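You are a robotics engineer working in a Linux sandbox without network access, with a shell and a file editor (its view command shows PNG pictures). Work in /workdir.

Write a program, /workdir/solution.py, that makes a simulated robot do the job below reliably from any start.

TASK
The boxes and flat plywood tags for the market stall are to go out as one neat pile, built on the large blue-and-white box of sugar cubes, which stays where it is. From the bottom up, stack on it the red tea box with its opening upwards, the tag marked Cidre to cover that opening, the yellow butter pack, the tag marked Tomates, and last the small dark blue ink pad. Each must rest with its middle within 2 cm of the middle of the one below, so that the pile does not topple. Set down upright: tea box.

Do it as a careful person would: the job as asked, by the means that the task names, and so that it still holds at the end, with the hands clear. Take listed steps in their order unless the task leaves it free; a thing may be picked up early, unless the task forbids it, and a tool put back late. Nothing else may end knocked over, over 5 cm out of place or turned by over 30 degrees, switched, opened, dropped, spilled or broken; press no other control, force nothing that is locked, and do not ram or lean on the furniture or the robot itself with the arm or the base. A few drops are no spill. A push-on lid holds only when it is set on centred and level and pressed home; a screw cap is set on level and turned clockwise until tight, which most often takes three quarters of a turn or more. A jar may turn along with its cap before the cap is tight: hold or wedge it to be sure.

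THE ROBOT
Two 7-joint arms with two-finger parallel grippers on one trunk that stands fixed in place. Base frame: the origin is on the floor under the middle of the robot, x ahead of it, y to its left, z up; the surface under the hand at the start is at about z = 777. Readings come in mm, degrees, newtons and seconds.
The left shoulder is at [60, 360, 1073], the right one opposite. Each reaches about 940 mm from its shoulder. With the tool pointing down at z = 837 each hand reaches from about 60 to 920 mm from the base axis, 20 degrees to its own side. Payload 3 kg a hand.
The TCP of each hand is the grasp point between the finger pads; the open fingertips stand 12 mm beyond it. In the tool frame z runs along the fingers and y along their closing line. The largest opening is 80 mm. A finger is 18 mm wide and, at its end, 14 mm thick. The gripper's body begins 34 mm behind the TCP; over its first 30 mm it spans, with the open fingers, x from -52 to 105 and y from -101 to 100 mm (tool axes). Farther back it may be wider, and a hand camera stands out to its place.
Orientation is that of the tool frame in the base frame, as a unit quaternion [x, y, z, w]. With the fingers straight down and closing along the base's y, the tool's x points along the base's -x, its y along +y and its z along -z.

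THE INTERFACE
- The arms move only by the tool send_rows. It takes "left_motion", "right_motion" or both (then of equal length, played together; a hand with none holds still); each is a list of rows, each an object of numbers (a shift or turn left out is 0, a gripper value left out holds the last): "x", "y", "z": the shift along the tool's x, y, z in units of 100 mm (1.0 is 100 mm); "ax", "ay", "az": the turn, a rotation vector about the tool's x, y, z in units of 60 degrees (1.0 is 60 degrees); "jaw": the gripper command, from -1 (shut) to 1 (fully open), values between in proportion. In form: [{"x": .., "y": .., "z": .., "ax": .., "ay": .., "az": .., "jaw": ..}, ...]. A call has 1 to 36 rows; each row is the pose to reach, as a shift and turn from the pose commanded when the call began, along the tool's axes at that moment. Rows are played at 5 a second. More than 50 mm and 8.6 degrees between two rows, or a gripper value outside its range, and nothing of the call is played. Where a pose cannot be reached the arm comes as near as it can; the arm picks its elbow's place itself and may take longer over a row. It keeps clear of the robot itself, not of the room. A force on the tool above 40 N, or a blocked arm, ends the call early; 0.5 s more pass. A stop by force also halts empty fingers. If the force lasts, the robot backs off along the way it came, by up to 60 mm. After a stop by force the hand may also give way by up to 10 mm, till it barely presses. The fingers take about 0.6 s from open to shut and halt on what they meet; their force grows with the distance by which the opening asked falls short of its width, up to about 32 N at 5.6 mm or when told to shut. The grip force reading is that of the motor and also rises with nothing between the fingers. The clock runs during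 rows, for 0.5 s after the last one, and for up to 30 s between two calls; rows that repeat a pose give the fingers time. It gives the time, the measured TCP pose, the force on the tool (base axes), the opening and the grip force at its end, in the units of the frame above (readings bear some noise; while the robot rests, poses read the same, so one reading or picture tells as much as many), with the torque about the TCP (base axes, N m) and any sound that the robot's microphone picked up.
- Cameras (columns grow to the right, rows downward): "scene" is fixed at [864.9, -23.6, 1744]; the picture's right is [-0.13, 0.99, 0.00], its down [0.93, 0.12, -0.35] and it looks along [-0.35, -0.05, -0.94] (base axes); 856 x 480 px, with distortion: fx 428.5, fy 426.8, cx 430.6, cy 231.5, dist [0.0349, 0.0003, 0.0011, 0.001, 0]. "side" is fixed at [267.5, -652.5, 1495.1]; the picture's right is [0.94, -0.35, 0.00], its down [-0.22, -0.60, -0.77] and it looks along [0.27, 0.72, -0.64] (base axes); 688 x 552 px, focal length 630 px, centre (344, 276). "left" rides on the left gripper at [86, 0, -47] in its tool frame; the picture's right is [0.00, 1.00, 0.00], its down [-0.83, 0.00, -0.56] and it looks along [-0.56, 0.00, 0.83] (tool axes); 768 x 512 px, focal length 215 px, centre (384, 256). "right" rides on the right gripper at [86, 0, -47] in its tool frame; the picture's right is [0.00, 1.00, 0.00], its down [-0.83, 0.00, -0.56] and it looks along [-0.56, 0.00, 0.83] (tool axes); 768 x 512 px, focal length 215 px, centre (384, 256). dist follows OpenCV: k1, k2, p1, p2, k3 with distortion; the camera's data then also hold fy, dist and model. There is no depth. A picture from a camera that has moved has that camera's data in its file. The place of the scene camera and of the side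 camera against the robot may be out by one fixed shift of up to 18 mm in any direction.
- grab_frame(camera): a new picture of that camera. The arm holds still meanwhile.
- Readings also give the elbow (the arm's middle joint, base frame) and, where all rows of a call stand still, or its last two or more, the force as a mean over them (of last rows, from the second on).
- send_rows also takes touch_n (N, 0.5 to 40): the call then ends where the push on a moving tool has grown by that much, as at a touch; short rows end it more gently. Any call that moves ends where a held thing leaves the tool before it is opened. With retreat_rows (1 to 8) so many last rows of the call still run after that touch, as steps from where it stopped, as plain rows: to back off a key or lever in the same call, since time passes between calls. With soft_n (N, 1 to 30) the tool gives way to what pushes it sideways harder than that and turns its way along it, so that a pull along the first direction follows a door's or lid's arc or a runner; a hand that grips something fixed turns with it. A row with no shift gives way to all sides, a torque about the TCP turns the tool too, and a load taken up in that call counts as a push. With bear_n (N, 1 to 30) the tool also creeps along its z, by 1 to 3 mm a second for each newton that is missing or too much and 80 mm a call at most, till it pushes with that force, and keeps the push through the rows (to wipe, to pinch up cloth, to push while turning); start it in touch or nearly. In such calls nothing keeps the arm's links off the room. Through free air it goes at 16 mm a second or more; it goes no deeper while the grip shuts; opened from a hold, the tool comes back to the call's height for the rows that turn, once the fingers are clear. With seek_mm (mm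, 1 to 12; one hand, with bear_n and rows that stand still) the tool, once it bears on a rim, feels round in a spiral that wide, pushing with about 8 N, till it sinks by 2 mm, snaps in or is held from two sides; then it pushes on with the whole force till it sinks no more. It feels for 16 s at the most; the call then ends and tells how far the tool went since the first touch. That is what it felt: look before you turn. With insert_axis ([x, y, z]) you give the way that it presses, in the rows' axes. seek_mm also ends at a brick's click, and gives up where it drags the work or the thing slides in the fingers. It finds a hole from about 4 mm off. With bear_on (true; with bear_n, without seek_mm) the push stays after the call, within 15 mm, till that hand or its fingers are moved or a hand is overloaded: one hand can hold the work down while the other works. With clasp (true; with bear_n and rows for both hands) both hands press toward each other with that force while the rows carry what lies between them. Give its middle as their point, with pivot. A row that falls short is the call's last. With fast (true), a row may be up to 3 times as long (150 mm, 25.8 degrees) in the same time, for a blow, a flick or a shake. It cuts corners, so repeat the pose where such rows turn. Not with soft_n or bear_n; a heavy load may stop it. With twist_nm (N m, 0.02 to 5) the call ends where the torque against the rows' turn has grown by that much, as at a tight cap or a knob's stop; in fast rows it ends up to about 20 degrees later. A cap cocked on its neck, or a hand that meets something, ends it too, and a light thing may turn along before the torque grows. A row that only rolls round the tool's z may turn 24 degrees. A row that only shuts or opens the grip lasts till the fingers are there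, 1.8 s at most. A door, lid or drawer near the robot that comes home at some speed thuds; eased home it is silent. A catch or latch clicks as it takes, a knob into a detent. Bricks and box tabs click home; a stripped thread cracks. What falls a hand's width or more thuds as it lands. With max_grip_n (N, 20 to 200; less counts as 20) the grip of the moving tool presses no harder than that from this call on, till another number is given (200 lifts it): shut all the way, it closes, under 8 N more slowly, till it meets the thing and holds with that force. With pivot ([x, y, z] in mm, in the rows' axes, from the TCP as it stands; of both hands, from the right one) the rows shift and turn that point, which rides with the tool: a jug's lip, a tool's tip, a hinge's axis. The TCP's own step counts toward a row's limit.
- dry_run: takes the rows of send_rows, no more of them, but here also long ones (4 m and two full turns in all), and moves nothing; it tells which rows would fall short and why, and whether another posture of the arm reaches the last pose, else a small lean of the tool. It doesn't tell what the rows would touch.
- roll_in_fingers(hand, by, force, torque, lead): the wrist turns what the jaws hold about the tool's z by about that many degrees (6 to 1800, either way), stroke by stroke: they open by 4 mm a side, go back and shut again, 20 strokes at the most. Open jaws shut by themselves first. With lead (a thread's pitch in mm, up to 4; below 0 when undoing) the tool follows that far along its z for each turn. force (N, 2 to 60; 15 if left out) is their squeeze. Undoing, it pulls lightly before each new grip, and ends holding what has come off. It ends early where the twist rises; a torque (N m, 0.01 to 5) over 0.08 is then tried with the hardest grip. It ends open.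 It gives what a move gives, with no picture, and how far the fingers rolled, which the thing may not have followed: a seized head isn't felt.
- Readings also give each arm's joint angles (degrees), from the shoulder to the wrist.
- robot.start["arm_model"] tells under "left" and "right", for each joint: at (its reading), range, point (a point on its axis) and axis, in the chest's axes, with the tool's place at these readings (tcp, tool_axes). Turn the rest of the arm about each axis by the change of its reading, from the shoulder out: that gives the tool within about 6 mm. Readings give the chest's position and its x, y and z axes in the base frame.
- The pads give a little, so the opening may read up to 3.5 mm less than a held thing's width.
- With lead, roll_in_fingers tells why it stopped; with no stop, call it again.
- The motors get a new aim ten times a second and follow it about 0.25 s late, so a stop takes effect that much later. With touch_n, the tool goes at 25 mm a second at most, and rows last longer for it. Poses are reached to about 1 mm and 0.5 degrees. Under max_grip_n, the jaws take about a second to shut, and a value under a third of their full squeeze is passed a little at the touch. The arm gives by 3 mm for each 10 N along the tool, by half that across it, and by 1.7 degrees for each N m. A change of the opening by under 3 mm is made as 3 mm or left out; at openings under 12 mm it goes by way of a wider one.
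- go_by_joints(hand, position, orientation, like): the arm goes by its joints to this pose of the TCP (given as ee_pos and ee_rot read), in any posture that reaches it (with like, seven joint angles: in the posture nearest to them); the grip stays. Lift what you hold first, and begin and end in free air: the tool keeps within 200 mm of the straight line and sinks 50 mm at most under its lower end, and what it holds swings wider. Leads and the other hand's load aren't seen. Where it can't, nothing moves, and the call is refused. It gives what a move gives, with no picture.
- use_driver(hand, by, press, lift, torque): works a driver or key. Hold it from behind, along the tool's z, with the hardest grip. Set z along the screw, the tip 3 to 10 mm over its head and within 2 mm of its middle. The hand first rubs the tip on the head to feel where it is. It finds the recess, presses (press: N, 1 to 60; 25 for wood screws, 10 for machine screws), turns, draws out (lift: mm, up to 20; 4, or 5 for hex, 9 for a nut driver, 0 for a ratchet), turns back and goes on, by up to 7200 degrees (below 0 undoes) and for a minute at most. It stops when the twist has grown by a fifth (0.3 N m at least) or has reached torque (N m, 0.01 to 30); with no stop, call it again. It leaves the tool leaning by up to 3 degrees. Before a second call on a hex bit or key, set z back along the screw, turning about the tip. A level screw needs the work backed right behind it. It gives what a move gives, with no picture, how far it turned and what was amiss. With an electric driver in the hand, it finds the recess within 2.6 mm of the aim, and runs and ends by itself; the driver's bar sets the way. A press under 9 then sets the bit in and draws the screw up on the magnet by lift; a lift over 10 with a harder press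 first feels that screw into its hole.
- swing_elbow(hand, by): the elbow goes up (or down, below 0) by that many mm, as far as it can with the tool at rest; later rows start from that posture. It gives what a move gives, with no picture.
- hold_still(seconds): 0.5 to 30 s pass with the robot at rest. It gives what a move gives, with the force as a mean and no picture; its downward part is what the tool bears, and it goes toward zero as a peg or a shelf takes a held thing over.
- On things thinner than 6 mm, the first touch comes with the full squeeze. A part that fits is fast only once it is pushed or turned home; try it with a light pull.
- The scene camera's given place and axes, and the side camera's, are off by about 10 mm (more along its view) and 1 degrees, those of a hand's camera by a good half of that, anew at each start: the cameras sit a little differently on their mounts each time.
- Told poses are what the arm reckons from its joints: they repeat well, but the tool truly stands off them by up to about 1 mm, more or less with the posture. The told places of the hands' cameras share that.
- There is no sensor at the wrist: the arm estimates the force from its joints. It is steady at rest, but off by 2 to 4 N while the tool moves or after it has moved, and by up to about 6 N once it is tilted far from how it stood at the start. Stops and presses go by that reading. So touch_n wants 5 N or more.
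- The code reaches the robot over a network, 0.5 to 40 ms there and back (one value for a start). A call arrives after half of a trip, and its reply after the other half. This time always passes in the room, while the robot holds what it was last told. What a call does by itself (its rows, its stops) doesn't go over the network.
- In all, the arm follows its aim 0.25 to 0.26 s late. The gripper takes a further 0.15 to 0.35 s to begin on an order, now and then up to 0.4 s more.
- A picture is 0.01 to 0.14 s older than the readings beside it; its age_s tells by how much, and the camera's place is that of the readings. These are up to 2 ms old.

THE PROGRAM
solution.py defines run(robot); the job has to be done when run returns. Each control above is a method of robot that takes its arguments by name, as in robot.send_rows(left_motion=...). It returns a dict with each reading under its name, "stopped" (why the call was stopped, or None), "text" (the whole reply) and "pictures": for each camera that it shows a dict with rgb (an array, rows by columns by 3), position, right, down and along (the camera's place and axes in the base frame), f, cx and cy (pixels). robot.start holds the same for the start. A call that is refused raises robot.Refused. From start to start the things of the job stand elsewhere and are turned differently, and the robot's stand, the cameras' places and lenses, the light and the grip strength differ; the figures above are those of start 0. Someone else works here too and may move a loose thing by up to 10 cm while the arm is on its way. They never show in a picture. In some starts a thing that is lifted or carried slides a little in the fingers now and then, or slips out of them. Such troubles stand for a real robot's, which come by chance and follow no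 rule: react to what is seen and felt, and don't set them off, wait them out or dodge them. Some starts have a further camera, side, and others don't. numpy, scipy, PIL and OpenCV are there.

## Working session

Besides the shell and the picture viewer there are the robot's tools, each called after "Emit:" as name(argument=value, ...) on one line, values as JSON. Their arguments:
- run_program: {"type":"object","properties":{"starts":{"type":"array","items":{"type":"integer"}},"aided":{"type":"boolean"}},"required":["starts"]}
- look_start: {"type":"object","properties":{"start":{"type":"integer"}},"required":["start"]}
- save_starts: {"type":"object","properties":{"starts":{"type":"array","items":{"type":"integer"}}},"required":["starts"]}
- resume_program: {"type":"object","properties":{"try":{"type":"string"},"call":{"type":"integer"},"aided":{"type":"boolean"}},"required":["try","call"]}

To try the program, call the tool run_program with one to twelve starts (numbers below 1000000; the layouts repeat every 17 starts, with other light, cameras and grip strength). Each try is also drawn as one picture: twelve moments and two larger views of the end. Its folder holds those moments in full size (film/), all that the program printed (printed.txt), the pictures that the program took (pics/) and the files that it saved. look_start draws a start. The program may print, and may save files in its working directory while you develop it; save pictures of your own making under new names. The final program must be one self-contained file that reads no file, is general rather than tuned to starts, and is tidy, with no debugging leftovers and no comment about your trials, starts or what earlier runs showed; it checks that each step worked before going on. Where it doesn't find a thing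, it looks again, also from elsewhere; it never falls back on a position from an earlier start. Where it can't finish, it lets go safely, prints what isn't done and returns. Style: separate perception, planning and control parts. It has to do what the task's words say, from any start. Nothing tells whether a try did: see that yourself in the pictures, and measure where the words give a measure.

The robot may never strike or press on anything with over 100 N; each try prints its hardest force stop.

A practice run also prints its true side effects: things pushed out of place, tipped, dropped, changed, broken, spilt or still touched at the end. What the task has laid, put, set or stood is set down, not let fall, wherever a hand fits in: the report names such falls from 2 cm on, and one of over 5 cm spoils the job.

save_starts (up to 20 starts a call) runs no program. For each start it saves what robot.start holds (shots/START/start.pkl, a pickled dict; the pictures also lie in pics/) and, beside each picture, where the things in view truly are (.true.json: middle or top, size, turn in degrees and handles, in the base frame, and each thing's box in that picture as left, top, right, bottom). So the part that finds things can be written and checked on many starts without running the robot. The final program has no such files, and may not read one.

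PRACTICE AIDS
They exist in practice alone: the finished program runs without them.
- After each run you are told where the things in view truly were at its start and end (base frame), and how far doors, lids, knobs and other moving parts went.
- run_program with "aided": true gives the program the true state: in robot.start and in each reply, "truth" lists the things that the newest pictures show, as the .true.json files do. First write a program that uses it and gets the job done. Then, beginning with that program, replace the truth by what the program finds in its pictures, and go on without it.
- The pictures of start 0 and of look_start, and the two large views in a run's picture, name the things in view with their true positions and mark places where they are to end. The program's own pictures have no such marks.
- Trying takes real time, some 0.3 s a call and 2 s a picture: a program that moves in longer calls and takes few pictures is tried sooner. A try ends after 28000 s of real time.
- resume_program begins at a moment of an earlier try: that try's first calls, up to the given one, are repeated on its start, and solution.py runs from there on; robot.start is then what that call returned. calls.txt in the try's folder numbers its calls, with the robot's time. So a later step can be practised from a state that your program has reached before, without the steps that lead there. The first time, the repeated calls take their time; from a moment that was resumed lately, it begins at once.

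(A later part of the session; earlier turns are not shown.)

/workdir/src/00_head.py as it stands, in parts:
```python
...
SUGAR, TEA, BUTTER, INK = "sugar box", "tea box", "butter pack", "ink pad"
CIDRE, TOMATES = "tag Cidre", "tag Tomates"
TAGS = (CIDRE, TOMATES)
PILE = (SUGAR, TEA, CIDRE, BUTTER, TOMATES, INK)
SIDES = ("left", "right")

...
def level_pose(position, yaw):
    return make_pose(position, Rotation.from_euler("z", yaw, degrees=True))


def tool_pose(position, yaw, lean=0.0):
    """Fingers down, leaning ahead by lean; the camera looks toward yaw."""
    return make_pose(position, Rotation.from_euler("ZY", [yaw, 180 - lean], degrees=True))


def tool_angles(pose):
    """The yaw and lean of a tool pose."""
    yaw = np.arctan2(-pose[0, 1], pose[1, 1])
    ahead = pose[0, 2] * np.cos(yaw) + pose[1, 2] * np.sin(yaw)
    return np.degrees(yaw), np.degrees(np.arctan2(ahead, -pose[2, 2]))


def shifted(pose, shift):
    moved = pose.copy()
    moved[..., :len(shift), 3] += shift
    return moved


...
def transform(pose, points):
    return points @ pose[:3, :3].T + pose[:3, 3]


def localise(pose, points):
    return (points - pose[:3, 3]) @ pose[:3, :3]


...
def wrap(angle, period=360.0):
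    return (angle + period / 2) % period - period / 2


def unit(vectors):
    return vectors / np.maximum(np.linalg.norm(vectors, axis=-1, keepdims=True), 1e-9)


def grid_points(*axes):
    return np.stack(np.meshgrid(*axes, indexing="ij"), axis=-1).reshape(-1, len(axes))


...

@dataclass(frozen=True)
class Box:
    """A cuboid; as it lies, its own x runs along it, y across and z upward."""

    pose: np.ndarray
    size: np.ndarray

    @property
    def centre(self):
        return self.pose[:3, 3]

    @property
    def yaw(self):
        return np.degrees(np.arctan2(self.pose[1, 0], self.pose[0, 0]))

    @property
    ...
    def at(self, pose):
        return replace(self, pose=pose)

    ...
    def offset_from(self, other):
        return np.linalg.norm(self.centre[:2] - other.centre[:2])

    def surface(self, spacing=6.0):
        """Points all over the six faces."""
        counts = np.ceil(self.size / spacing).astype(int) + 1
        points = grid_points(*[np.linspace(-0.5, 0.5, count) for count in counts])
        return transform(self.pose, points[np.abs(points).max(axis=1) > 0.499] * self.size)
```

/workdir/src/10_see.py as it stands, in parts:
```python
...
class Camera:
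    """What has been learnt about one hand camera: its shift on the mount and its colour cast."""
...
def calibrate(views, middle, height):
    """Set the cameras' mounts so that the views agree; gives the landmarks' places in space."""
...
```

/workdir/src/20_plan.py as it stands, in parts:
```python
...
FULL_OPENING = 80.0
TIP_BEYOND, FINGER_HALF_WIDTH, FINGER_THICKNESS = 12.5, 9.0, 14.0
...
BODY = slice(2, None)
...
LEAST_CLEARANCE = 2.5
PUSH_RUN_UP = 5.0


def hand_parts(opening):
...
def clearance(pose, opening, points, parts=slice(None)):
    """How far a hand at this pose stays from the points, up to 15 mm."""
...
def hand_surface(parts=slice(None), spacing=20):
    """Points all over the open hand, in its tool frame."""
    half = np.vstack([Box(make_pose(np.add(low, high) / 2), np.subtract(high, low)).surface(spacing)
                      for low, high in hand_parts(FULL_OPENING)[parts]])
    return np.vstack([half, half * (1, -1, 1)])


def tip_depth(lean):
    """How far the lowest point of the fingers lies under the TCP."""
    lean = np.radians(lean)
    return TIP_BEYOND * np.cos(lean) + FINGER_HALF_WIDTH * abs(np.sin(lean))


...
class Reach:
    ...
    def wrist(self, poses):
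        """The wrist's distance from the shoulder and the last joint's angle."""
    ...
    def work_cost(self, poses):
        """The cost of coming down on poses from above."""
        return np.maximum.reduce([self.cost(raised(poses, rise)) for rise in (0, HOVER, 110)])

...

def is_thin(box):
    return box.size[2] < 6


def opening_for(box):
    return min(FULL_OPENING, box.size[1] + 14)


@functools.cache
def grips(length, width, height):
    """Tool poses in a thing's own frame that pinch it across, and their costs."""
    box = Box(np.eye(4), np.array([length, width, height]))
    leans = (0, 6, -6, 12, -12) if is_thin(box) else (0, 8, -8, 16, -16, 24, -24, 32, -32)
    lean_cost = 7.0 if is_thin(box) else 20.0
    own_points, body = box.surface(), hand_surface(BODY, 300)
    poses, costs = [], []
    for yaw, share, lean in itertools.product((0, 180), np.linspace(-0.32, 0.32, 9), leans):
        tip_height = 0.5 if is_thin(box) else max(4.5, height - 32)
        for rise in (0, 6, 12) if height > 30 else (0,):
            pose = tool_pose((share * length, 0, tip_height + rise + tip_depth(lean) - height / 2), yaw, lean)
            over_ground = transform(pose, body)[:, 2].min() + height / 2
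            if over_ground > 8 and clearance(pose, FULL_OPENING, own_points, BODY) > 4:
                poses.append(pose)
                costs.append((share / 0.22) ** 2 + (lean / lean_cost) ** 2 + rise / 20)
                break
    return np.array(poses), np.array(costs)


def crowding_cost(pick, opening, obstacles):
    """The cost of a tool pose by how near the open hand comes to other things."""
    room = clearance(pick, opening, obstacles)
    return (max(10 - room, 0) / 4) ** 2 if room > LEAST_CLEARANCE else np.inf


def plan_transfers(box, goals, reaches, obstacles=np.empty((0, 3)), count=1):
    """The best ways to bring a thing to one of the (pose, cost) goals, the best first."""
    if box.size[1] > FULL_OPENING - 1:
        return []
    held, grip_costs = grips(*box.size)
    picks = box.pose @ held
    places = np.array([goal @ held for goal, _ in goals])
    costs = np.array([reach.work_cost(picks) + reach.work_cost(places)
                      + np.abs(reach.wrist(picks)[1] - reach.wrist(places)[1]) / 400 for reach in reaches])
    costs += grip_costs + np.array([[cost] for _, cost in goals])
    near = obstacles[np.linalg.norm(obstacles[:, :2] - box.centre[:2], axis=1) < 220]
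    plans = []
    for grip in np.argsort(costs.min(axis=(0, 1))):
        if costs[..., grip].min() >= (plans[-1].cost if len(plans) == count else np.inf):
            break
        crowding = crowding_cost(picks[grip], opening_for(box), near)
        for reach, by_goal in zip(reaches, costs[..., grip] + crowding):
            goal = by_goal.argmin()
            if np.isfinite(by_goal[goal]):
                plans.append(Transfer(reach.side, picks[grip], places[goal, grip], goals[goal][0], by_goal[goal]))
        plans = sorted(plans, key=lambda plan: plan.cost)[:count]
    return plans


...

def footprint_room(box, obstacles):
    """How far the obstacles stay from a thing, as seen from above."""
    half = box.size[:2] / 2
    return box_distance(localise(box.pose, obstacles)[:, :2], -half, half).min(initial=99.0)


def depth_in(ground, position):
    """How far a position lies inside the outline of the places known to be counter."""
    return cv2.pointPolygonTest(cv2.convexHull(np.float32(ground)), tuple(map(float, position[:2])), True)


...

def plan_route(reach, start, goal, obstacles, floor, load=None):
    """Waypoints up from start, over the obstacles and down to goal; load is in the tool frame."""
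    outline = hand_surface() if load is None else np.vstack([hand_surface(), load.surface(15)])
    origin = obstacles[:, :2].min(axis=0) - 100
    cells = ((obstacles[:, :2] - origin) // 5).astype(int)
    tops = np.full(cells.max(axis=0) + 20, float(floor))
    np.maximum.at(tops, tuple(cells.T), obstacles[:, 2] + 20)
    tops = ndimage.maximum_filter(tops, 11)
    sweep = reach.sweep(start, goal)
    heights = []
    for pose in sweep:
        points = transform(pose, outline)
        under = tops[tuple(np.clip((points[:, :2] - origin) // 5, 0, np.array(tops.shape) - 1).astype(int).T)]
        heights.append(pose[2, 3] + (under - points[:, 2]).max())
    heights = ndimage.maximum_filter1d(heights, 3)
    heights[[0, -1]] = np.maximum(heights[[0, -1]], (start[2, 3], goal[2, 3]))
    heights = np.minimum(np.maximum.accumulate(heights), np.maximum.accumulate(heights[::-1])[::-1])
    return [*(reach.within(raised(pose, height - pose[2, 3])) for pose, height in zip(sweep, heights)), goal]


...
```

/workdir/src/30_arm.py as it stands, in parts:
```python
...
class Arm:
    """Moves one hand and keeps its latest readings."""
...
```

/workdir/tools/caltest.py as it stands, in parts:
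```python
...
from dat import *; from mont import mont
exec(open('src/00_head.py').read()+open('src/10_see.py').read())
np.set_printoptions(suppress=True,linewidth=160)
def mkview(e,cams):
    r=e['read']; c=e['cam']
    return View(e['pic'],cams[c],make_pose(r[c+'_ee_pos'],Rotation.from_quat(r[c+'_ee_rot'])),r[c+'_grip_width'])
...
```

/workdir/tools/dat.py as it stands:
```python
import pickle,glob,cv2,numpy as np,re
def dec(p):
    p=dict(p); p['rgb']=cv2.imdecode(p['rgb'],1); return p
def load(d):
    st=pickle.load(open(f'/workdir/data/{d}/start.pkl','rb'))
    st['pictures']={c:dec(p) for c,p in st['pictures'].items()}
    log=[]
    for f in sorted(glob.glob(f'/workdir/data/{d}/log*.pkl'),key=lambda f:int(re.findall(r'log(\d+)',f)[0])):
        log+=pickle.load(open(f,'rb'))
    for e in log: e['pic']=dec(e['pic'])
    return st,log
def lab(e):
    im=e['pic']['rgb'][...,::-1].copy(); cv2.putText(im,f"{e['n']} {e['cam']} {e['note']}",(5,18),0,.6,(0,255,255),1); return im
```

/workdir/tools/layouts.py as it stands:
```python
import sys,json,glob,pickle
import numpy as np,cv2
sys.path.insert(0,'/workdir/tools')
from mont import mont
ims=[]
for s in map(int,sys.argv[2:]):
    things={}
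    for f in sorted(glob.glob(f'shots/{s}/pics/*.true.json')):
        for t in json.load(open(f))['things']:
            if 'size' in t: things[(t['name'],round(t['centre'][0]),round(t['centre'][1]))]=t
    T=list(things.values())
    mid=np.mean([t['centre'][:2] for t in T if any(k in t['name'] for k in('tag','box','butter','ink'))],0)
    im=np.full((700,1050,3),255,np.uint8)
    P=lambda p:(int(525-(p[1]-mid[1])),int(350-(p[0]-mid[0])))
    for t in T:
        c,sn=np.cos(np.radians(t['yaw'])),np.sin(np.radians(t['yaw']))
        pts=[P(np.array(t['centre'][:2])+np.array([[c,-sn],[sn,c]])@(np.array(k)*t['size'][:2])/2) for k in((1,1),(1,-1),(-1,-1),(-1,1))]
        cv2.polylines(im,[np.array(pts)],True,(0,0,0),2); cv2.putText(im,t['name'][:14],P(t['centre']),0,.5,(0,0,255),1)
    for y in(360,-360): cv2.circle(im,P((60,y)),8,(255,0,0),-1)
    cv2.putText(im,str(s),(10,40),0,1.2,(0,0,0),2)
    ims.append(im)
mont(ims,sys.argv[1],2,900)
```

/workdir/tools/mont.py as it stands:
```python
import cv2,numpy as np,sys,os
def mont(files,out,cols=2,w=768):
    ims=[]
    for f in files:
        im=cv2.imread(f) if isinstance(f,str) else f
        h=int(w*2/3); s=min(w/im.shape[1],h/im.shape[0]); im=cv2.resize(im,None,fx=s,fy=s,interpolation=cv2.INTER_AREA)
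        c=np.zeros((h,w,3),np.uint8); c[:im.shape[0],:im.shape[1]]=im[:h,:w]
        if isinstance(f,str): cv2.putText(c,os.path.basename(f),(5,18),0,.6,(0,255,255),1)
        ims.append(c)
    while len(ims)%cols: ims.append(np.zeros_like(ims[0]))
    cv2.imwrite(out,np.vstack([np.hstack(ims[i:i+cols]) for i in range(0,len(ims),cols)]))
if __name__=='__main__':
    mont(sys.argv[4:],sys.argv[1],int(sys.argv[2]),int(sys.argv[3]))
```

View /workdir/viz/m.png

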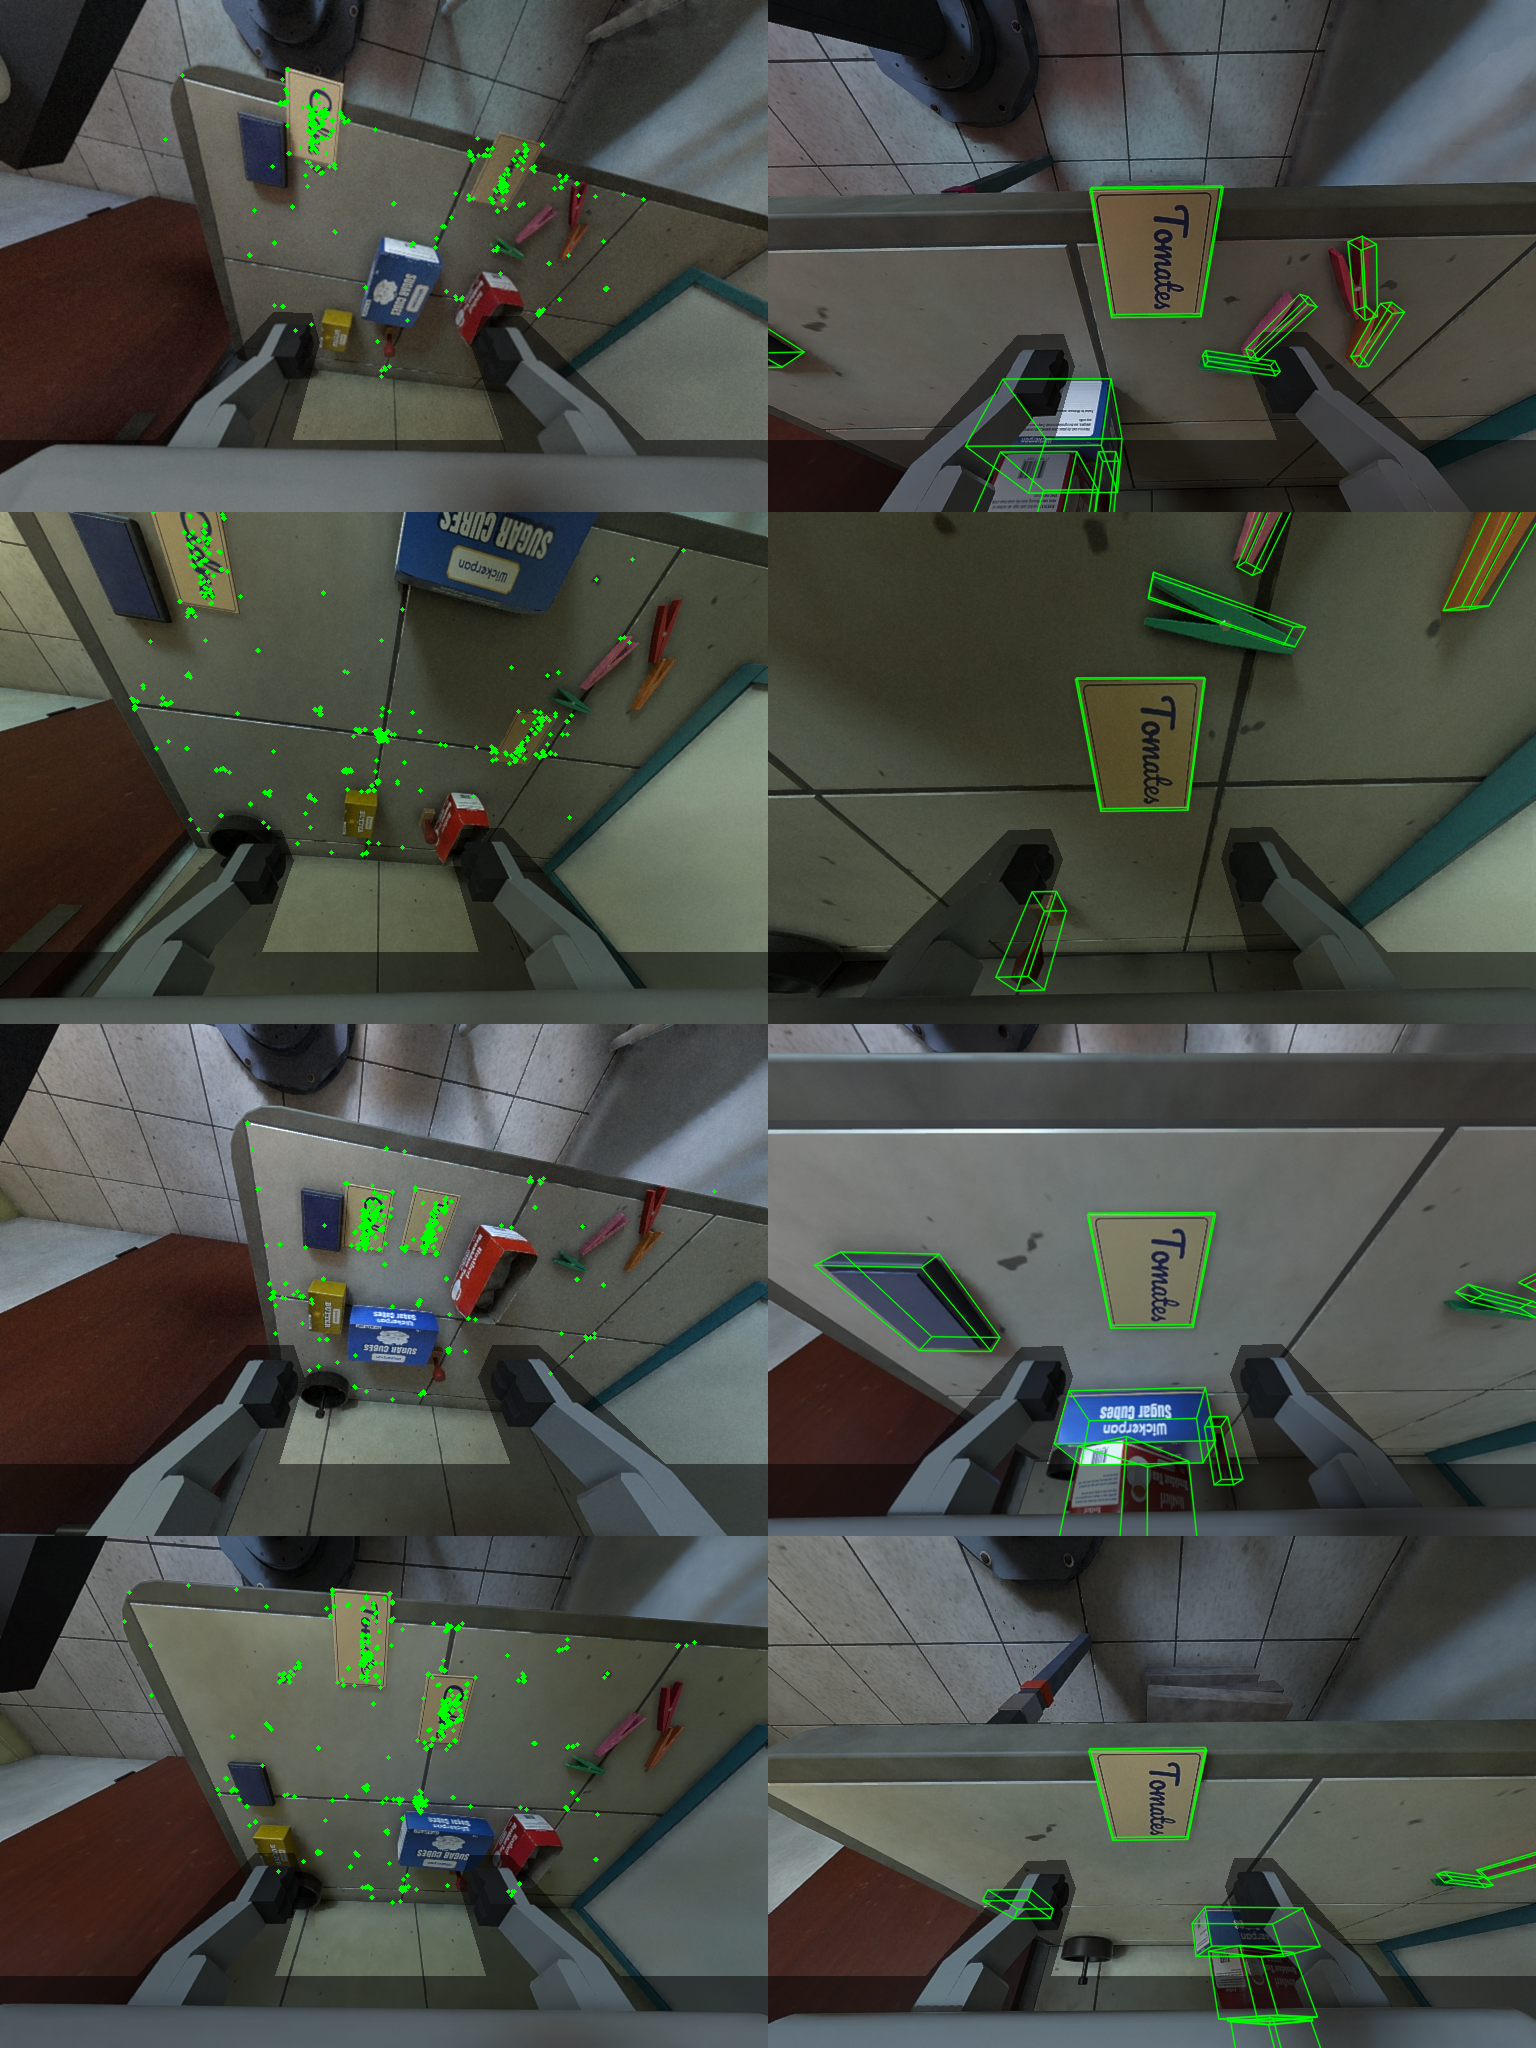

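```bash
cd /workdir && python3 - <<'EOF'
import re
h=open('src/00_head.py').read()
h=h.replace('''        return transform(self.pose, points[np.abs(points).max(axis=1) > 0.499] * self.size)

''','''        return transform(self.pose, points[np.abs(points).max(axis=1) > 0.499] * self.size)

    @functools.cached_property
    def points(self):
        return self.surface()


@dataclass(frozen=True)
class Scene:
    """The things of the job by name, points on all else, and the counter's outline and height."""

    things: dict
    clutter: np.ndarray
    outline: np.ndarray
    floor: float

    def obstacles(self, but=None):
        return np.vstack([self.clutter, *(box.points for name, box in self.things.items() if name != but)])

    def with_thing(self, name, box):
        return replace(self, things={**self.things, name: box})

    def depth(self, position):
        """How far a position lies inside the counter's outline."""
        return cv2.pointPolygonTest(np.float32(self.outline), tuple(map(float, position[:2])), True)


''')
open('src/00_head.py','w').write(h)
p=open('src/20_plan.py').read()
a=p.index('@functools.cache\ndef grips'); b=p.index('def crowding_cost')
p=p[:a]+'''@functools.cache
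def grips(length, width, height):
    """Tool poses in a thing's own frame that pinch it across, and their costs."""
    box = Box(np.eye(4), np.array([length, width, height]))
    if is_thin(box):
        leans, easy_lean, tip_heights = (0, 6, -6, 12, -12), 7.0, (0.5,)
    else:
        leans, easy_lean = (0, 8, -8, 16, -16, 24, -24, 32, -32), 20.0
        tip_heights = (3.5, 7.0) if height < 36 else (height - 32, height - 26, height - 20)
    body = hand_surface(BODY, 300)
    poses, costs = [], []
    for yaw, share, lean, tip in itertools.product((0, 180), np.linspace(-0.32, 0.32, 9), leans, tip_heights):
        pose = tool_pose((share * length, 0, tip + tip_depth(lean) - height / 2), yaw, lean)
        over_ground = transform(pose, body)[:, 2].min() + height / 2
        if over_ground > 8 and clearance(pose, FULL_OPENING, box.points, BODY) > 4:
            poses.append(pose)
            costs.append((share / 0.22) ** 2 + (lean / easy_lean) ** 2 + 0.3 * tip_heights.index(tip))
    return np.array(poses), np.array(costs)


'''+p[b:]
a=p.index('def depth_in'); b=p.index('def plan_route')
p=p[:a]+'''def is_safe_place(scene, position, margin):
    """Whether a position is that far from the counter's edges, and a hand's width from a wall behind it."""
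    return scene.depth(position) >= margin and scene.depth(position[:2] + 110 * unit(position[:2])) > 0


def pushers(box, face, slant):
    """(tool pose, opening, cost) for each way to stand just behind one side face of a thing."""
    depth, breadth = box.size[:2] / 2 if face % 180 == 0 else box.size[1::-1] / 2
    frame = level_pose((*box.centre[:2], box.bottom), box.yaw + face)
    aside = -depth * np.tan(np.radians(slant))
    height = TIP_BEYOND + (0.8 if is_thin(box) else 5.0)
    for turn, opening, cost in ((0, 24, 0), (180, 24, 0), (0, 0, 0.5), (180, 0, 0.5), (90, 0, 1), (270, 0, 1)):
        sideways = turn % 180 != 0
        thickness = (FINGER_THICKNESS if box.size[2] < 25 else 26) if sideways else FINGER_HALF_WIDTH + 2
        if abs(aside) + opening / 2 + 5 < breadth:
            position = transform(frame, np.array([-depth - thickness - PUSH_RUN_UP, aside, height]))
            yield tool_pose(position, box.yaw + face + turn), opening, cost + (slant / 25) ** 2


def pushes(scene, name, reaches):
    """Ways to push a thing along the counter without touching anything else."""
    box = scene.things[name]
    near = scene.obstacles(name)
    near = near[np.linalg.norm(near[:, :2] - box.centre[:2], axis=1) < 330]
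    least_room = min(footprint_room(box, near) - 2, 3.0)
    least_depth = min(scene.depth(box.centre) - 2, 30.0)
    for face, slant in itertools.product((0, 90, 180, 270), (0, 15, -15)):
        run_up = (PUSH_RUN_UP + 2) * level_pose((0, 0, 0), box.yaw + face)[:2, 0]
        way = level_pose((0, 0, 0), box.yaw + face + slant)[:2, 0]
        hands = [hand for hand in pushers(box, face, slant) if clearance(*hand[:2], near) > 4]
        for length in range(20, 141, 20):
            moved = box.at(shifted(box.pose, length * way))
            hands = [hand for hand in hands if clearance(shifted(hand[0], run_up + length * way), hand[1], near) > 4]
            if not hands or footprint_room(moved, near) < least_room:
                break
            options = []
            for (start, opening, cost), reach in itertools.product(hands, reaches):
                end = shifted(start, run_up + length * way)
                cost += PUSH_COST + length / 80 + reach.work_cost(np.array([start, end])).max()
                options.append(Move(name, reach.side, start, end, moved.pose, opening, cost, pushing=True))
            if is_safe_place(scene, moved.centre, least_depth):
                yield min(options, key=lambda option: option.cost)


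def removals(scene, name, reaches):
    """Ways to carry a thing to a free place on the counter."""
    box, obstacles = scene.things[name], scene.obstacles(name)
    if not plan_transfers(scene, name, [(box.pose, 0.0)], reaches):
        return
    pile, goals = scene.things[SUGAR], []
    for shift in grid_points(*[np.arange(-390, 391, 30)] * 2):
        goal = box.at(level_pose((*pile.centre[:2] + shift, scene.floor + box.size[2] / 2), box.yaw))
        if goal.offset_from(pile) > 185 and is_safe_place(scene, goal.centre, 55):
            room = footprint_room(goal, obstacles)
            if room > 15:
                goals.append((goal.pose, goal.offset_from(box) / 300 + (max(50 - room, 0) / 20) ** 2))
    for goal, cost in sorted(goals, key=lambda goal: goal[1])[:30:3]:
        yield from plan_transfers(scene, name, [(goal, REMOVAL_COST + cost)], reaches)


def stacking_cost(scene, name, pile, reaches):
    """How hard a thing is to stack when its turn comes; pile holds the poses planned for all."""
    for earlier in itertools.takewhile(name.__ne__, pile):
        scene = scene.with_thing(earlier, scene.things[earlier].at(pile[earlier]))
    goals = [(pile[name] @ level_pose((0, 0, 0), turn), 0.0) for turn in (0, 180)]
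    return min([move.cost for move in plan_transfers(scene, name, goals, reaches)] + [BLOCKED_COST])


def plan_pile(scene, names, reaches):
    """The pose that each of these things is to have on the pile."""
    pile = {}
    for name in names:
        goals = stacking_goals(scene, name, reaches)
        moves = plan_transfers(scene, name, goals, reaches, crowded=False)
        pile[name] = moves[0].goal if moves else goals[0][0]
        scene = scene.with_thing(name, scene.things[name].at(pile[name]))
    return pile


def plan_clearing(scene, names, reaches):
    """A move on the counter that frees one of the things still to stack, if one is worth making."""
    pile = plan_pile(scene, names, reaches)
    costs = {name: stacking_cost(scene, name, pile, reaches) for name in names}
    for hard in sorted((name for name in names if costs[name] > REMOVAL_COST + 1), key=costs.get, reverse=True):
        movers = [name for name in names if scene.things[name].offset_from(scene.things[hard]) < 130]
        moves = [move for name in movers for kind in (removals, pushes) for move in kind(scene, name, reaches)]
        best, best_gain = None, 0.0
        for move in sorted(moves, key=lambda move: move.cost):
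            if costs[hard] - move.cost <= best_gain:
                break
            after = scene.with_thing(move.name, scene.things[move.name].at(move.goal))
            gain = costs[hard] - move.cost - stacking_cost(after, hard, pile, reaches)
            for other in names:
                if other != hard and gain > best_gain:
                    gain += min(costs[other] - stacking_cost(after, other, pile, reaches), 0)
            if gain > best_gain:
                best, best_gain = move, gain
        if best:
            return best
    return None


'''+p[b:]
a=p.index('@dataclass(frozen=True)\nclass Transfer'); b=p.index('def is_thin')
p=p[:a]+'''@dataclass(frozen=True)
class Move:
    """One hand, going from the tool pose start to end, carries or pushes a thing to the pose goal."""

    name: str
    side: str
    start: np.ndarray
    end: np.ndarray
    goal: np.ndarray
    opening: float
    cost: float
    pushing: bool = False


'''+p[b:]
a=p.index('def plan_transfers'); b=p.index('def footprint_room')
p=p[:a]+'''def plan_transfers(scene, name, goals, reaches, count=1, crowded=True):
    """The best ways to carry a thing to one of the (pose, cost) goals, the best first."""
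    box = scene.things[name]
    if box.size[1] > FULL_OPENING - 1:
        return []
    held, grip_costs = grips(*box.size)
    picks = box.pose @ held
    places = np.array([goal @ held for goal, _ in goals])
    costs = np.array([reach.work_cost(picks) + reach.work_cost(places)
                      + np.abs(reach.wrist(picks)[1] - reach.wrist(places)[1]) / 400 for reach in reaches])
    costs += grip_costs + np.array([[cost] for _, cost in goals])
    obstacles = scene.obstacles(name) if crowded else np.empty((0, 3))
    near = obstacles[np.linalg.norm(obstacles[:, :2] - box.centre[:2], axis=1) < 220]
    near = near[near[:, 2] > box.bottom + 2]
    opening, moves = opening_for(box), []
    for grip in np.argsort(costs.min(axis=(0, 1))):
        limit = moves[-1].cost if len(moves) == count else np.inf
        if costs[..., grip].min() >= limit:
            break
        for reach, by_goal in zip(reaches, costs[..., grip] + crowding_cost(picks[grip], opening, near)):
            index = by_goal.argmin()
            if by_goal[index] < limit:
                goal, place = goals[index][0], places[index, grip]
                if clearance(place, opening, obstacles[obstacles[:, 2] > box.at(goal).bottom + 2]) > LEAST_CLEARANCE:
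                    moves.append(Move(name, reach.side, picks[grip], place, goal, opening, by_goal[index]))
        moves = sorted(moves, key=lambda move: move.cost)[:count]
    return moves


def pose_on(below, box, yaw):
    return level_pose((*below.centre[:2], below.top + box.size[2] / 2), yaw)


def stacking_goals(scene, name, reaches):
    """(pose, cost) for each way that a thing may lie on the pile."""
    box, below = scene.things[name], scene.things[BELOW[name]]
    if name == CIDRE:
        return [(pose_on(below, box, below.yaw + turn), 0.0) for turn in (0, 180)]
    goals = []
    for turn in range(0, 180, 15):
        cost = 0.0 if turn == 0 else 4.0 + abs(wrap(turn, 180)) / 30
        if name == TEA:
            cost += upper_layers_cost(scene, box.at(pose_on(below, box, below.yaw + turn)), reaches)
        goals += [(pose_on(below, box, below.yaw + turn + end), cost) for end in (0, 180)]
    return goals


def upper_layers_cost(scene, below, reaches):
    """How hard it is to line up the rest of the pile with a tea box that stands so."""
    total = 0.0
    for name in filter(scene.things.__contains__, PILE[2:]):
        box = scene.things[name]
        goals = [(pose_on(below, box, below.yaw + end), 0.0) for end in (0, 180)]
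        moves = plan_transfers(scene, name, goals, reaches, crowded=False)
        total += min([move.cost for move in moves] + [BLOCKED_COST])
        below = box.at(goals[0][0])
    return total


'''+p[b:]
p=p.replace("PUSH_RUN_UP = 5.0\n","PUSH_RUN_UP = 5.0\nREMOVAL_COST, PUSH_COST, BLOCKED_COST = 1.0, 3.0, 20.0\n")
open('src/20_plan.py','w').write(p)
h=open('src/00_head.py').read()
h=h.replace('SIDES = (','BELOW = dict(zip(PILE[1:], PILE))\nSIDES = (')
open('src/00_head.py','w').write(h)
EOF
python3 - <<'EOF'
import sys; sys.path.insert(0,'/workdir/tools')
import os; os.chdir('/workdir')
from caltest import *
for d in ['004_start0','004_start1','004_start6','004_start16']:
    st,log=load(d); cams={s:Camera(np.eye(4),np.ones(3)) for s in SIDES}
    S=[e for e in log if 'survey' in e['note']]; views=[mkview(e,cams) for e in S]
    T=[t for t in st['truth'] if 'size' in t and any(k in t['name'] for k in('tag','box','butter','ink'))]
    mid=np.mean([t['centre'] for t in T],0); z=T[0]['foot_top_z'][0]
    P=calibrate(views,mid,777.); P=P[abs(P[:,2]-z-1)<4]
    P=P[cKDTree(P).query(P,3)[0][:,2]<4]
    A={ (t['name'],tuple(t['centre'])):t for e in S for t in e['truth']}
    ash=[t for t in A.values() if t['name']=='ashtray'][0]; fr=level_pose(ash['centre'],[t for t in T if 'butter' in t['name']][0]['yaw'])
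    L=localise(fr,P); print(L.min(0).round(),L.max(0).round()); print(cv2.convexHull(np.float32(L[:,:2]))[:,0].round().tolist())
    print([(t['name'][:9],localise(fr,np.array(t['centre']))[:2].round().tolist()) for t in A.values()])
EOF
```

```text
7874 0.3605446727877785 [[-5.1   1.75 -4.24  0.41 -0.19 -0.88]
 [-6.07 -1.79 10.47  0.78  0.45  0.39]]
[-597.  -64.  -46.] [-173.  667.  -39.]
[[-173.0, -3.0], [-291.0, 378.0], [-388.0, 667.0], [-562.0, 446.0], [-596.0, 362.0], [-597.0, 358.0], [-597.0, 11.0], [-399.0, -45.0], [-302.0, -64.0]]
[('tea box', [-302.0, 413.0]), ('sugar box', [-317.0, 224.0]), ('plywood c', [-550.0, 44.0]), ('butter pa', [-140.0, 121.0]), ('plywood c', [-548.0, 328.0]), ('ink pad', [-498.0, -21.0]), ('sink ligh', [41.0, -40.0]), ('clothes p', [-435.0, 408.0]), ('clothes p', [-427.0, 405.0]), ('clothes p', [-487.0, 418.0]), ('brown doo', [65.0, -270.0]), ('clothes p', [-483.0, 426.0]), ('clothes p', [-530.0, 462.0]), ('clothes p', [-533.0, 470.0]), ('date stam', [-149.0, 249.0]), ('clothes p', [-471.0, 502.0]), ('clothes p', [-472.0, 511.0]), ('ashtray', [0.0, 0.0])]
5166 0.26960133687277643 [[ 5.15  0.54  1.51 -0.34  0.49  0.32]
 [ 0.03 -2.23 -6.65 -0.03 -0.61  0.04]]
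[-527. -118.  -47.] [-43. 586. -39.]
[[-43.0, -48.0], [-43.0, -45.0], [-117.0, 158.0], [-290.0, 582.0], [-298.0, 586.0], [-363.0, 553.0], [-419.0, 505.0], [-419.0, 504.0], [-527.0, 71.0], [-526.0, 5.0], [-526.0, 5.0], [-294.0, -111.0], [-290.0, -113.0], [-275.0, -118.0]]
[('tea box', [-114.0, 462.0]), ('sugar box', [-540.0, 345.0]), ('plywood c', [-478.0, 39.0]), ('butter pa', [-111.0, 254.0]), ('plywood c', [-315.0, 519.0]), ('ink pad', [-450.0, -41.0]), ('date stam', [-108.0, 401.0]), ('clothes p', [-385.0, 558.0]), ('clothes p', [-394.0, 560.0]), ('clothes p', [-446.0, 570.0]), ('clothes p', [-443.0, 579.0]), ('clothes p', [-488.0, 615.0]), ('clothes p', [-492.0, 623.0]), ('clothes p', [-430.0, 655.0]), ('clothes p', [-432.0, 664.0]), ('ashtray', [0.0, 0.0])]
9209 0.2135828870055105 [[-3.13  2.26 10.04  0.07  0.13  0.15]
 [-1.56 -1.99  2.45 -0.35  0.26  0.62]]
[-561. -116.  -47.] [-171.  588.  -39.]
[[-171.0, -4.0], [-173.0, 287.0], [-270.0, 588.0], [-559.0, 290.0], [-561.0, -110.0], [-275.0, -116.0]]
[('tea box', [-419.0, 256.0]), ('sugar box', [-240.0, 130.0]), ('plywood c', [-463.0, 50.0]), ('butter pa', [-290.0, -1.0]), ('plywood c', [-473.0, 147.0]), ('ink pad', [-452.0, -15.0]), ('brown doo', [63.0, -270.0]), ('clothes p', [-445.0, 409.0]), ('clothes p', [-454.0, 412.0]), ('clothes p', [-505.0, 422.0]), ('clothes p', [-501.0, 430.0]), ('date stam', [-169.0, 250.0]), ('clothes p', [-547.0, 467.0]), ('clothes p', [-550.0, 475.0]), ('clothes p', [-488.0, 506.0]), ('clothes p', [-489.0, 515.0]), ('ashtray', [0.0, 0.0])]
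8462 0.21229982691973523 [[ 1.47 -0.15 -1.86 -0.19 -0.17 -0.45]
 [-0.39 -3.9  -3.72 -0.04  0.07  0.54]]
[-588.  -83.  -47.] [ 65. 735. -39.]
[[65.0, 195.0], [-137.0, 735.0], [-560.0, 589.0], [-588.0, 199.0], [-587.0, 132.0], [-401.0, -44.0], [-318.0, -83.0], [-213.0, -59.0]]
[('tea box', [-201.0, 501.0]), ('sugar box', [-207.0, 333.0]), ('plywood c', [-458.0, 289.0]), ('butter pa', [-159.0, -18.0]), ('plywood c', [-538.0, 164.0]), ('ink pad', [-311.0, -34.0]), ('brown doo', [64.0, -270.0]), ('clothes p', [-380.0, 553.0]), ('clothes p', [-389.0, 556.0]), ('clothes p', [-442.0, 566.0]), ('clothes p', [-438.0, 574.0]), ('date stam', [-105.0, 394.0]), ('clothes p', [-484.0, 611.0]), ('clothes p', [-488.0, 619.0]), ('ashtray', [0.0, 0.0])]
```

```bash
cd /workdir && cat > tools/plantest.py <<'EOF'
import sys,json,glob,pickle,time
exec(open('src/00_head.py').read()+open('src/20_plan.py').read()+open('src/30_arm.py').read())
def tbox(t):
    c=np.array(t['centre']); c[2]=np.mean(t['foot_top_z']); return Box(level_pose(c,t['yaw']),np.array(t['size']))
def true_scene(s):
    d=pickle.load(open(f'shots/{s}/start.pkl','rb'))
    class R: start=d
    reaches=[Arm(R,k).reach for k in SIDES]
    A={}
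    for f in sorted(glob.glob(f'shots/{s}/pics/*.true.json'),key=lambda f:-sum('tag' in t['name'] for t in json.load(open(f))['things'])):
        for t in json.load(open(f))['things']:
            if 'size' in t: A[(t['name'],tuple(t['centre']))]=t
    things={}; cl=[]; tags=iter(TAGS)
    for t in A.values():
        n=next(tags) if 'tag' in t['name'] else t['name']
        if n in PILE: things[n]=tbox(t)
        elif any(k in n for k in('peg','stamp','ashtray')):
            b=tbox(t)
            if 'peg' in n: b=Box(b.pose,b.size+[0,16,0])
            cl.append(b)
    g=np.array([b.centre[:2]+40*np.array([np.cos(a),np.sin(a)]) for b in [*things.values(),*cl] for a in np.arange(0,6.3,.5)])
    return Scene(things,np.vstack([b.points for b in cl]),cv2.convexHull(np.float32(g))[:,0],things[SUGAR].bottom),reaches
def sim(scene,reaches,verbose=True):
    names=list(PILE[1:]); n=0; out=[]; worst=0
    while names and n<12:
        n+=1; t=time.time()
        m=plan_clearing(scene,names,reaches)
        if m:
            b=scene.things[m.name]; out.append(f"[{'push' if m.pushing else 'move'} {m.name} {(m.goal[:2,3]-b.centre[:2]).round()} c{m.cost:.1f} {time.time()-t:.0f}s]")
        else:
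            name=names.pop(0); goals=stacking_goals(scene,name,reaches); ms=plan_transfers(scene,name,goals,reaches)
            if not ms: out.append('NOPLAN '+name); worst=99; scene=scene.with_thing(name,scene.things[name].at(goals[0][0])); continue
            m=ms[0]; b=scene.things[name]; worst=max(worst,m.cost if name!=TEA else 0)
            out.append(f"{name.split()[name in TAGS][:3]}:{m.side[0]} c{m.cost:.1f} g{localise(b.pose,m.start[:3,3])[0]:.0f} l{tool_angles(m.start)[1]:.0f} r{wrap(b.at(m.goal).yaw-scene.things[BELOW[name]].yaw,180):.0f}"+(f" {time.time()-t:.0f}s" if time.time()-t>2 else ''))
        scene=scene.with_thing(m.name,scene.things[m.name].at(m.goal))
    return ' | '.join(out),worst
if __name__=='__main__':
    for s in (map(int,sys.argv[1:]) if sys.argv[1:] else range(17)): print(s,sim(*true_scene(s))[0])
EOF
python3 tools/plantest.py
```

```text
0 tea:l c4.0 g-34 l16 r0 | Cid:r c0.8 g-16 l0 r0 | but:r c0.1 g0 l0 r0 | Tom:r c0.7 g0 l0 r0 | ink:r c0.2 g0 l0 r0
1 tea:l c8.5 g-45 l8 r0 | Cid:l c5.9 g-32 l0 r0 | but:l c1.1 g0 l-16 r0 | Tom:l c1.4 g8 l0 r0 | ink:l c0.7 g0 l-8 r0
2 tea:r c1.6 g0 l0 r0 | Cid:r c0.9 g16 l0 r0 | but:r c0.1 g0 l0 r0 | Tom:r c0.6 g0 l0 r0 | ink:r c0.3 g0 l0 r0
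3 tea:r c1.8 g-11 l8 r0 | Cid:l c0.3 g-8 l0 r-0 | but:r c0.2 g0 l0 r0 | Tom:l c4.4 g-32 l6 r0 | ink:l c14.1 g-29 l-32 r-15
4 tea:l c9.1 g-45 l24 r0 | Cid:l c2.5 g8 l-6 r0 | but:l c0.3 g0 l0 r0 | Tom:l c0.3 g0 l0 r0 | ink:l c1.3 g7 l-16 r0
5 [push tag Tomates [ 28. -29.] c3.5 1s] | tea:l c6.0 g-34 l32 r0 | Cid:r c0.8 g-16 l0 r0 | but:r c0.1 g0 l0 r0 | Tom:r c1.4 g-24 l0 r0 | ink:r c0.2 g0 l0 r0
6 [push ink pad [ 30. -27.] c3.5 1s] | tea:l c13.3 g-34 l16 r-60 | Cid:r c1.7 g-16 l0 r0 | but:r c7.1 g-32 l-32 r0 | Tom:r c1.7 g-8 l6 r0 | ink:r c0.9 g0 l16 r0
7 tea:l c4.1 g-34 l16 r0 | Cid:l c1.4 g-8 l6 r0 | but:r c0.6 g0 l-8 r0 | Tom:r c0.3 g0 l0 r0 | ink:l c3.4 g-29 l16 r0
8 tea:r c2.9 g-11 l8 r0 | Cid:r c0.4 g0 l0 r0 | but:r c0.2 g0 l0 r0 | Tom:r c0.3 g0 l0 r0 | ink:r c0.5 g0 l0 r0
9 tea:l c1.0 g0 l0 r0 | Cid:l c0.4 g8 l0 r0 | but:l c3.4 g32 l-16 r0 | Tom:l c0.2 g0 l0 r0 | ink:l c0.1 g0 l0 r0
10 tea:l c1.8 g0 l0 r-0 | Cid:l c1.2 g8 l0 r0 | but:l c0.2 g0 l0 r0 | Tom:l c0.1 g0 l0 r0 | ink:l c0.2 g0 l0 r0
11 tea:l c1.9 g-11 l0 r0 | Cid:l c1.8 g-24 l0 r0 | but:l c0.5 g0 l8 r0 | Tom:l c1.3 g8 l-6 r0 | ink:l c0.0 g0 l0 r0
12 [push tag Cidre [119.  13.] c4.5 1s] | [move butter pack [-97. 317.] c2.8 0s] | [move ink pad [51. 71.] c1.6 1s] | tea:l c4.4 g0 l0 r0 | Cid:l c0.3 g0 l0 r0 | but:l c0.0 g0 l0 r0 | Tom:l c1.7 g8 l-6 r0 | ink:l c2.3 g7 l-24 r0
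13 tea:l c2.6 g0 l0 r0 | Cid:l c1.5 g8 l-6 r0 | but:l c0.1 g0 l0 r0 | Tom:l c0.0 g0 l0 r0 | ink:l c1.0 g0 l-16 r0
14 tea:l c2.0 g-22 l16 r-0 | Cid:r c0.1 g0 l0 r0 | but:r c0.9 g8 l-16 r0 | Tom:r c0.1 g0 l0 r0 | ink:r c0.8 g7 l-8 r0
15 tea:l c2.6 g0 l0 r0 | Cid:l c0.5 g-8 l0 r0 | but:l c1.3 g-16 l8 r0 | Tom:l c1.6 g8 l0 r0 | ink:l c0.2 g0 l0 r0
16 tea:l c24.3 g-45 l24 r-30 | Cid:r c4.4 g-32 l6 r0 | but:r c1.8 g-16 l16 r0 | Tom:r c5.5 g-24 l12 r0 | ink:r c2.2 g-7 l16 r0
```

```bash
cd /workdir && cat > /tmp/t.py <<'EOF'
import sys; sys.path.insert(0,'tools')
from plantest import *
for s,hard in((3,INK),(6,BUTTER),(1,CIDRE),(16,TOMATES),(3,TOMATES)):
    sc,re=true_scene(s); names=list(PILE[1:]); pile=plan_pile(sc,names,re)
    print(s,hard,{n:round(stacking_cost(sc,n,pile,re),1) for n in names})
    for n in names:
        if sc.things[n].offset_from(sc.things[hard])<130:
            for kind in(removals,pushes):
                ms=sorted(kind(sc,n,re),key=lambda m:m.cost)
                print('  ',n,kind.__name__,len(ms),[((m.goal[:2,3]-sc.things[n].centre[:2]).round().tolist(),round(float(m.cost),1),round(float(stacking_cost(sc.with_thing(n,sc.things[n].at(m.goal)),hard,pile,re)),1)) for m in ms[:5]])
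EOF
python3 /tmp/t.py; python3 tools/layouts.py viz/m.png 1 16 0 4
```

```text
3 ink pad {'tea box': np.float64(1.0), 'tag Cidre': np.float64(0.3), 'butter pack': np.float64(0.2), 'tag Tomates': np.float64(4.4), 'ink pad': 20.0}
   ink pad removals 0 []
   ink pad pushes 5 [([17.0, -11.0], inf, 20.0), ([34.0, -21.0], inf, 20.0), ([15.0, 14.0], inf, 20.0), ([11.0, 17.0], inf, 20.0), ([18.0, 9.0], inf, 20.0)]
6 butter pack {'tea box': np.float64(2.8), 'tag Cidre': 20.0, 'butter pack': np.float64(7.1), 'tag Tomates': np.float64(1.7), 'ink pad': np.float64(0.9)}
   butter pack removals 0 []
   butter pack pushes 0 []
1 tag Cidre {'tea box': np.float64(3.4), 'tag Cidre': np.float64(5.9), 'butter pack': np.float64(1.1), 'tag Tomates': np.float64(1.4), 'ink pad': np.float64(0.7)}
   tag Cidre removals 9 [([25.0, 40.0], 4.3, 1.9), ([55.0, 70.0], 4.4, 1.9), ([85.0, 70.0], 4.5, 1.9), ([85.0, 100.0], 4.6, 1.9), ([85.0, 130.0], 5.0, 1.9)]
   tag Cidre pushes 15 [([20.0, -2.0], 3.3, 20.0), ([40.0, -3.0], 3.6, 20.0), ([20.0, 3.0], 3.7, 20.0), ([19.0, -7.0], 3.7, 20.0), ([60.0, -5.0], 3.8, 3.2)]
   ink pad removals 10 [([124.0, 123.0], 4.1, 1.9), ([34.0, 213.0], 4.2, 1.9), ([124.0, 183.0], 4.2, 1.9), ([154.0, 183.0], 4.3, 1.9), ([184.0, 183.0], 4.4, 1.9)]
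   ink pad pushes 0 []
16 tag Tomates {'tea box': np.float64(5.5), 'tag Cidre': np.float64(4.4), 'butter pack': np.float64(1.8), 'tag Tomates': np.float64(5.5), 'ink pad': np.float64(2.2)}
   tag Tomates removals 10 [([35.0, -40.0], 1.2, 5.5), ([35.0, -10.0], 1.3, 5.5), ([65.0, -100.0], 1.4, 5.4), ([125.0, -100.0], 1.5, 5.4), ([65.0, -160.0], 1.6, 5.4)]
   tag Tomates pushes 26 [([16.0, -12.0], 3.3, 5.5), ([12.0, 16.0], 3.3, 5.5), ([32.0, -25.0], 3.5, 5.5), ([25.0, 32.0], 3.5, 5.5), ([12.0, -16.0], 3.6, 5.5)]
3 tag Tomates {'tea box': np.float64(1.0), 'tag Cidre': np.float64(0.3), 'butter pack': np.float64(0.2), 'tag Tomates': np.float64(4.4), 'ink pad': 20.0}
   tag Tomates removals 1 [([-24.0, 18.0], 5.6, 1.7)]
   tag Tomates pushes 29 [([-15.0, -14.0], 3.3, 20.0), ([14.0, -15.0], 3.3, 20.0), ([-11.0, -17.0], 3.6, 20.0), ([-18.0, -9.0], 3.6, 20.0), ([9.0, -18.0], 3.6, 20.0)]
```

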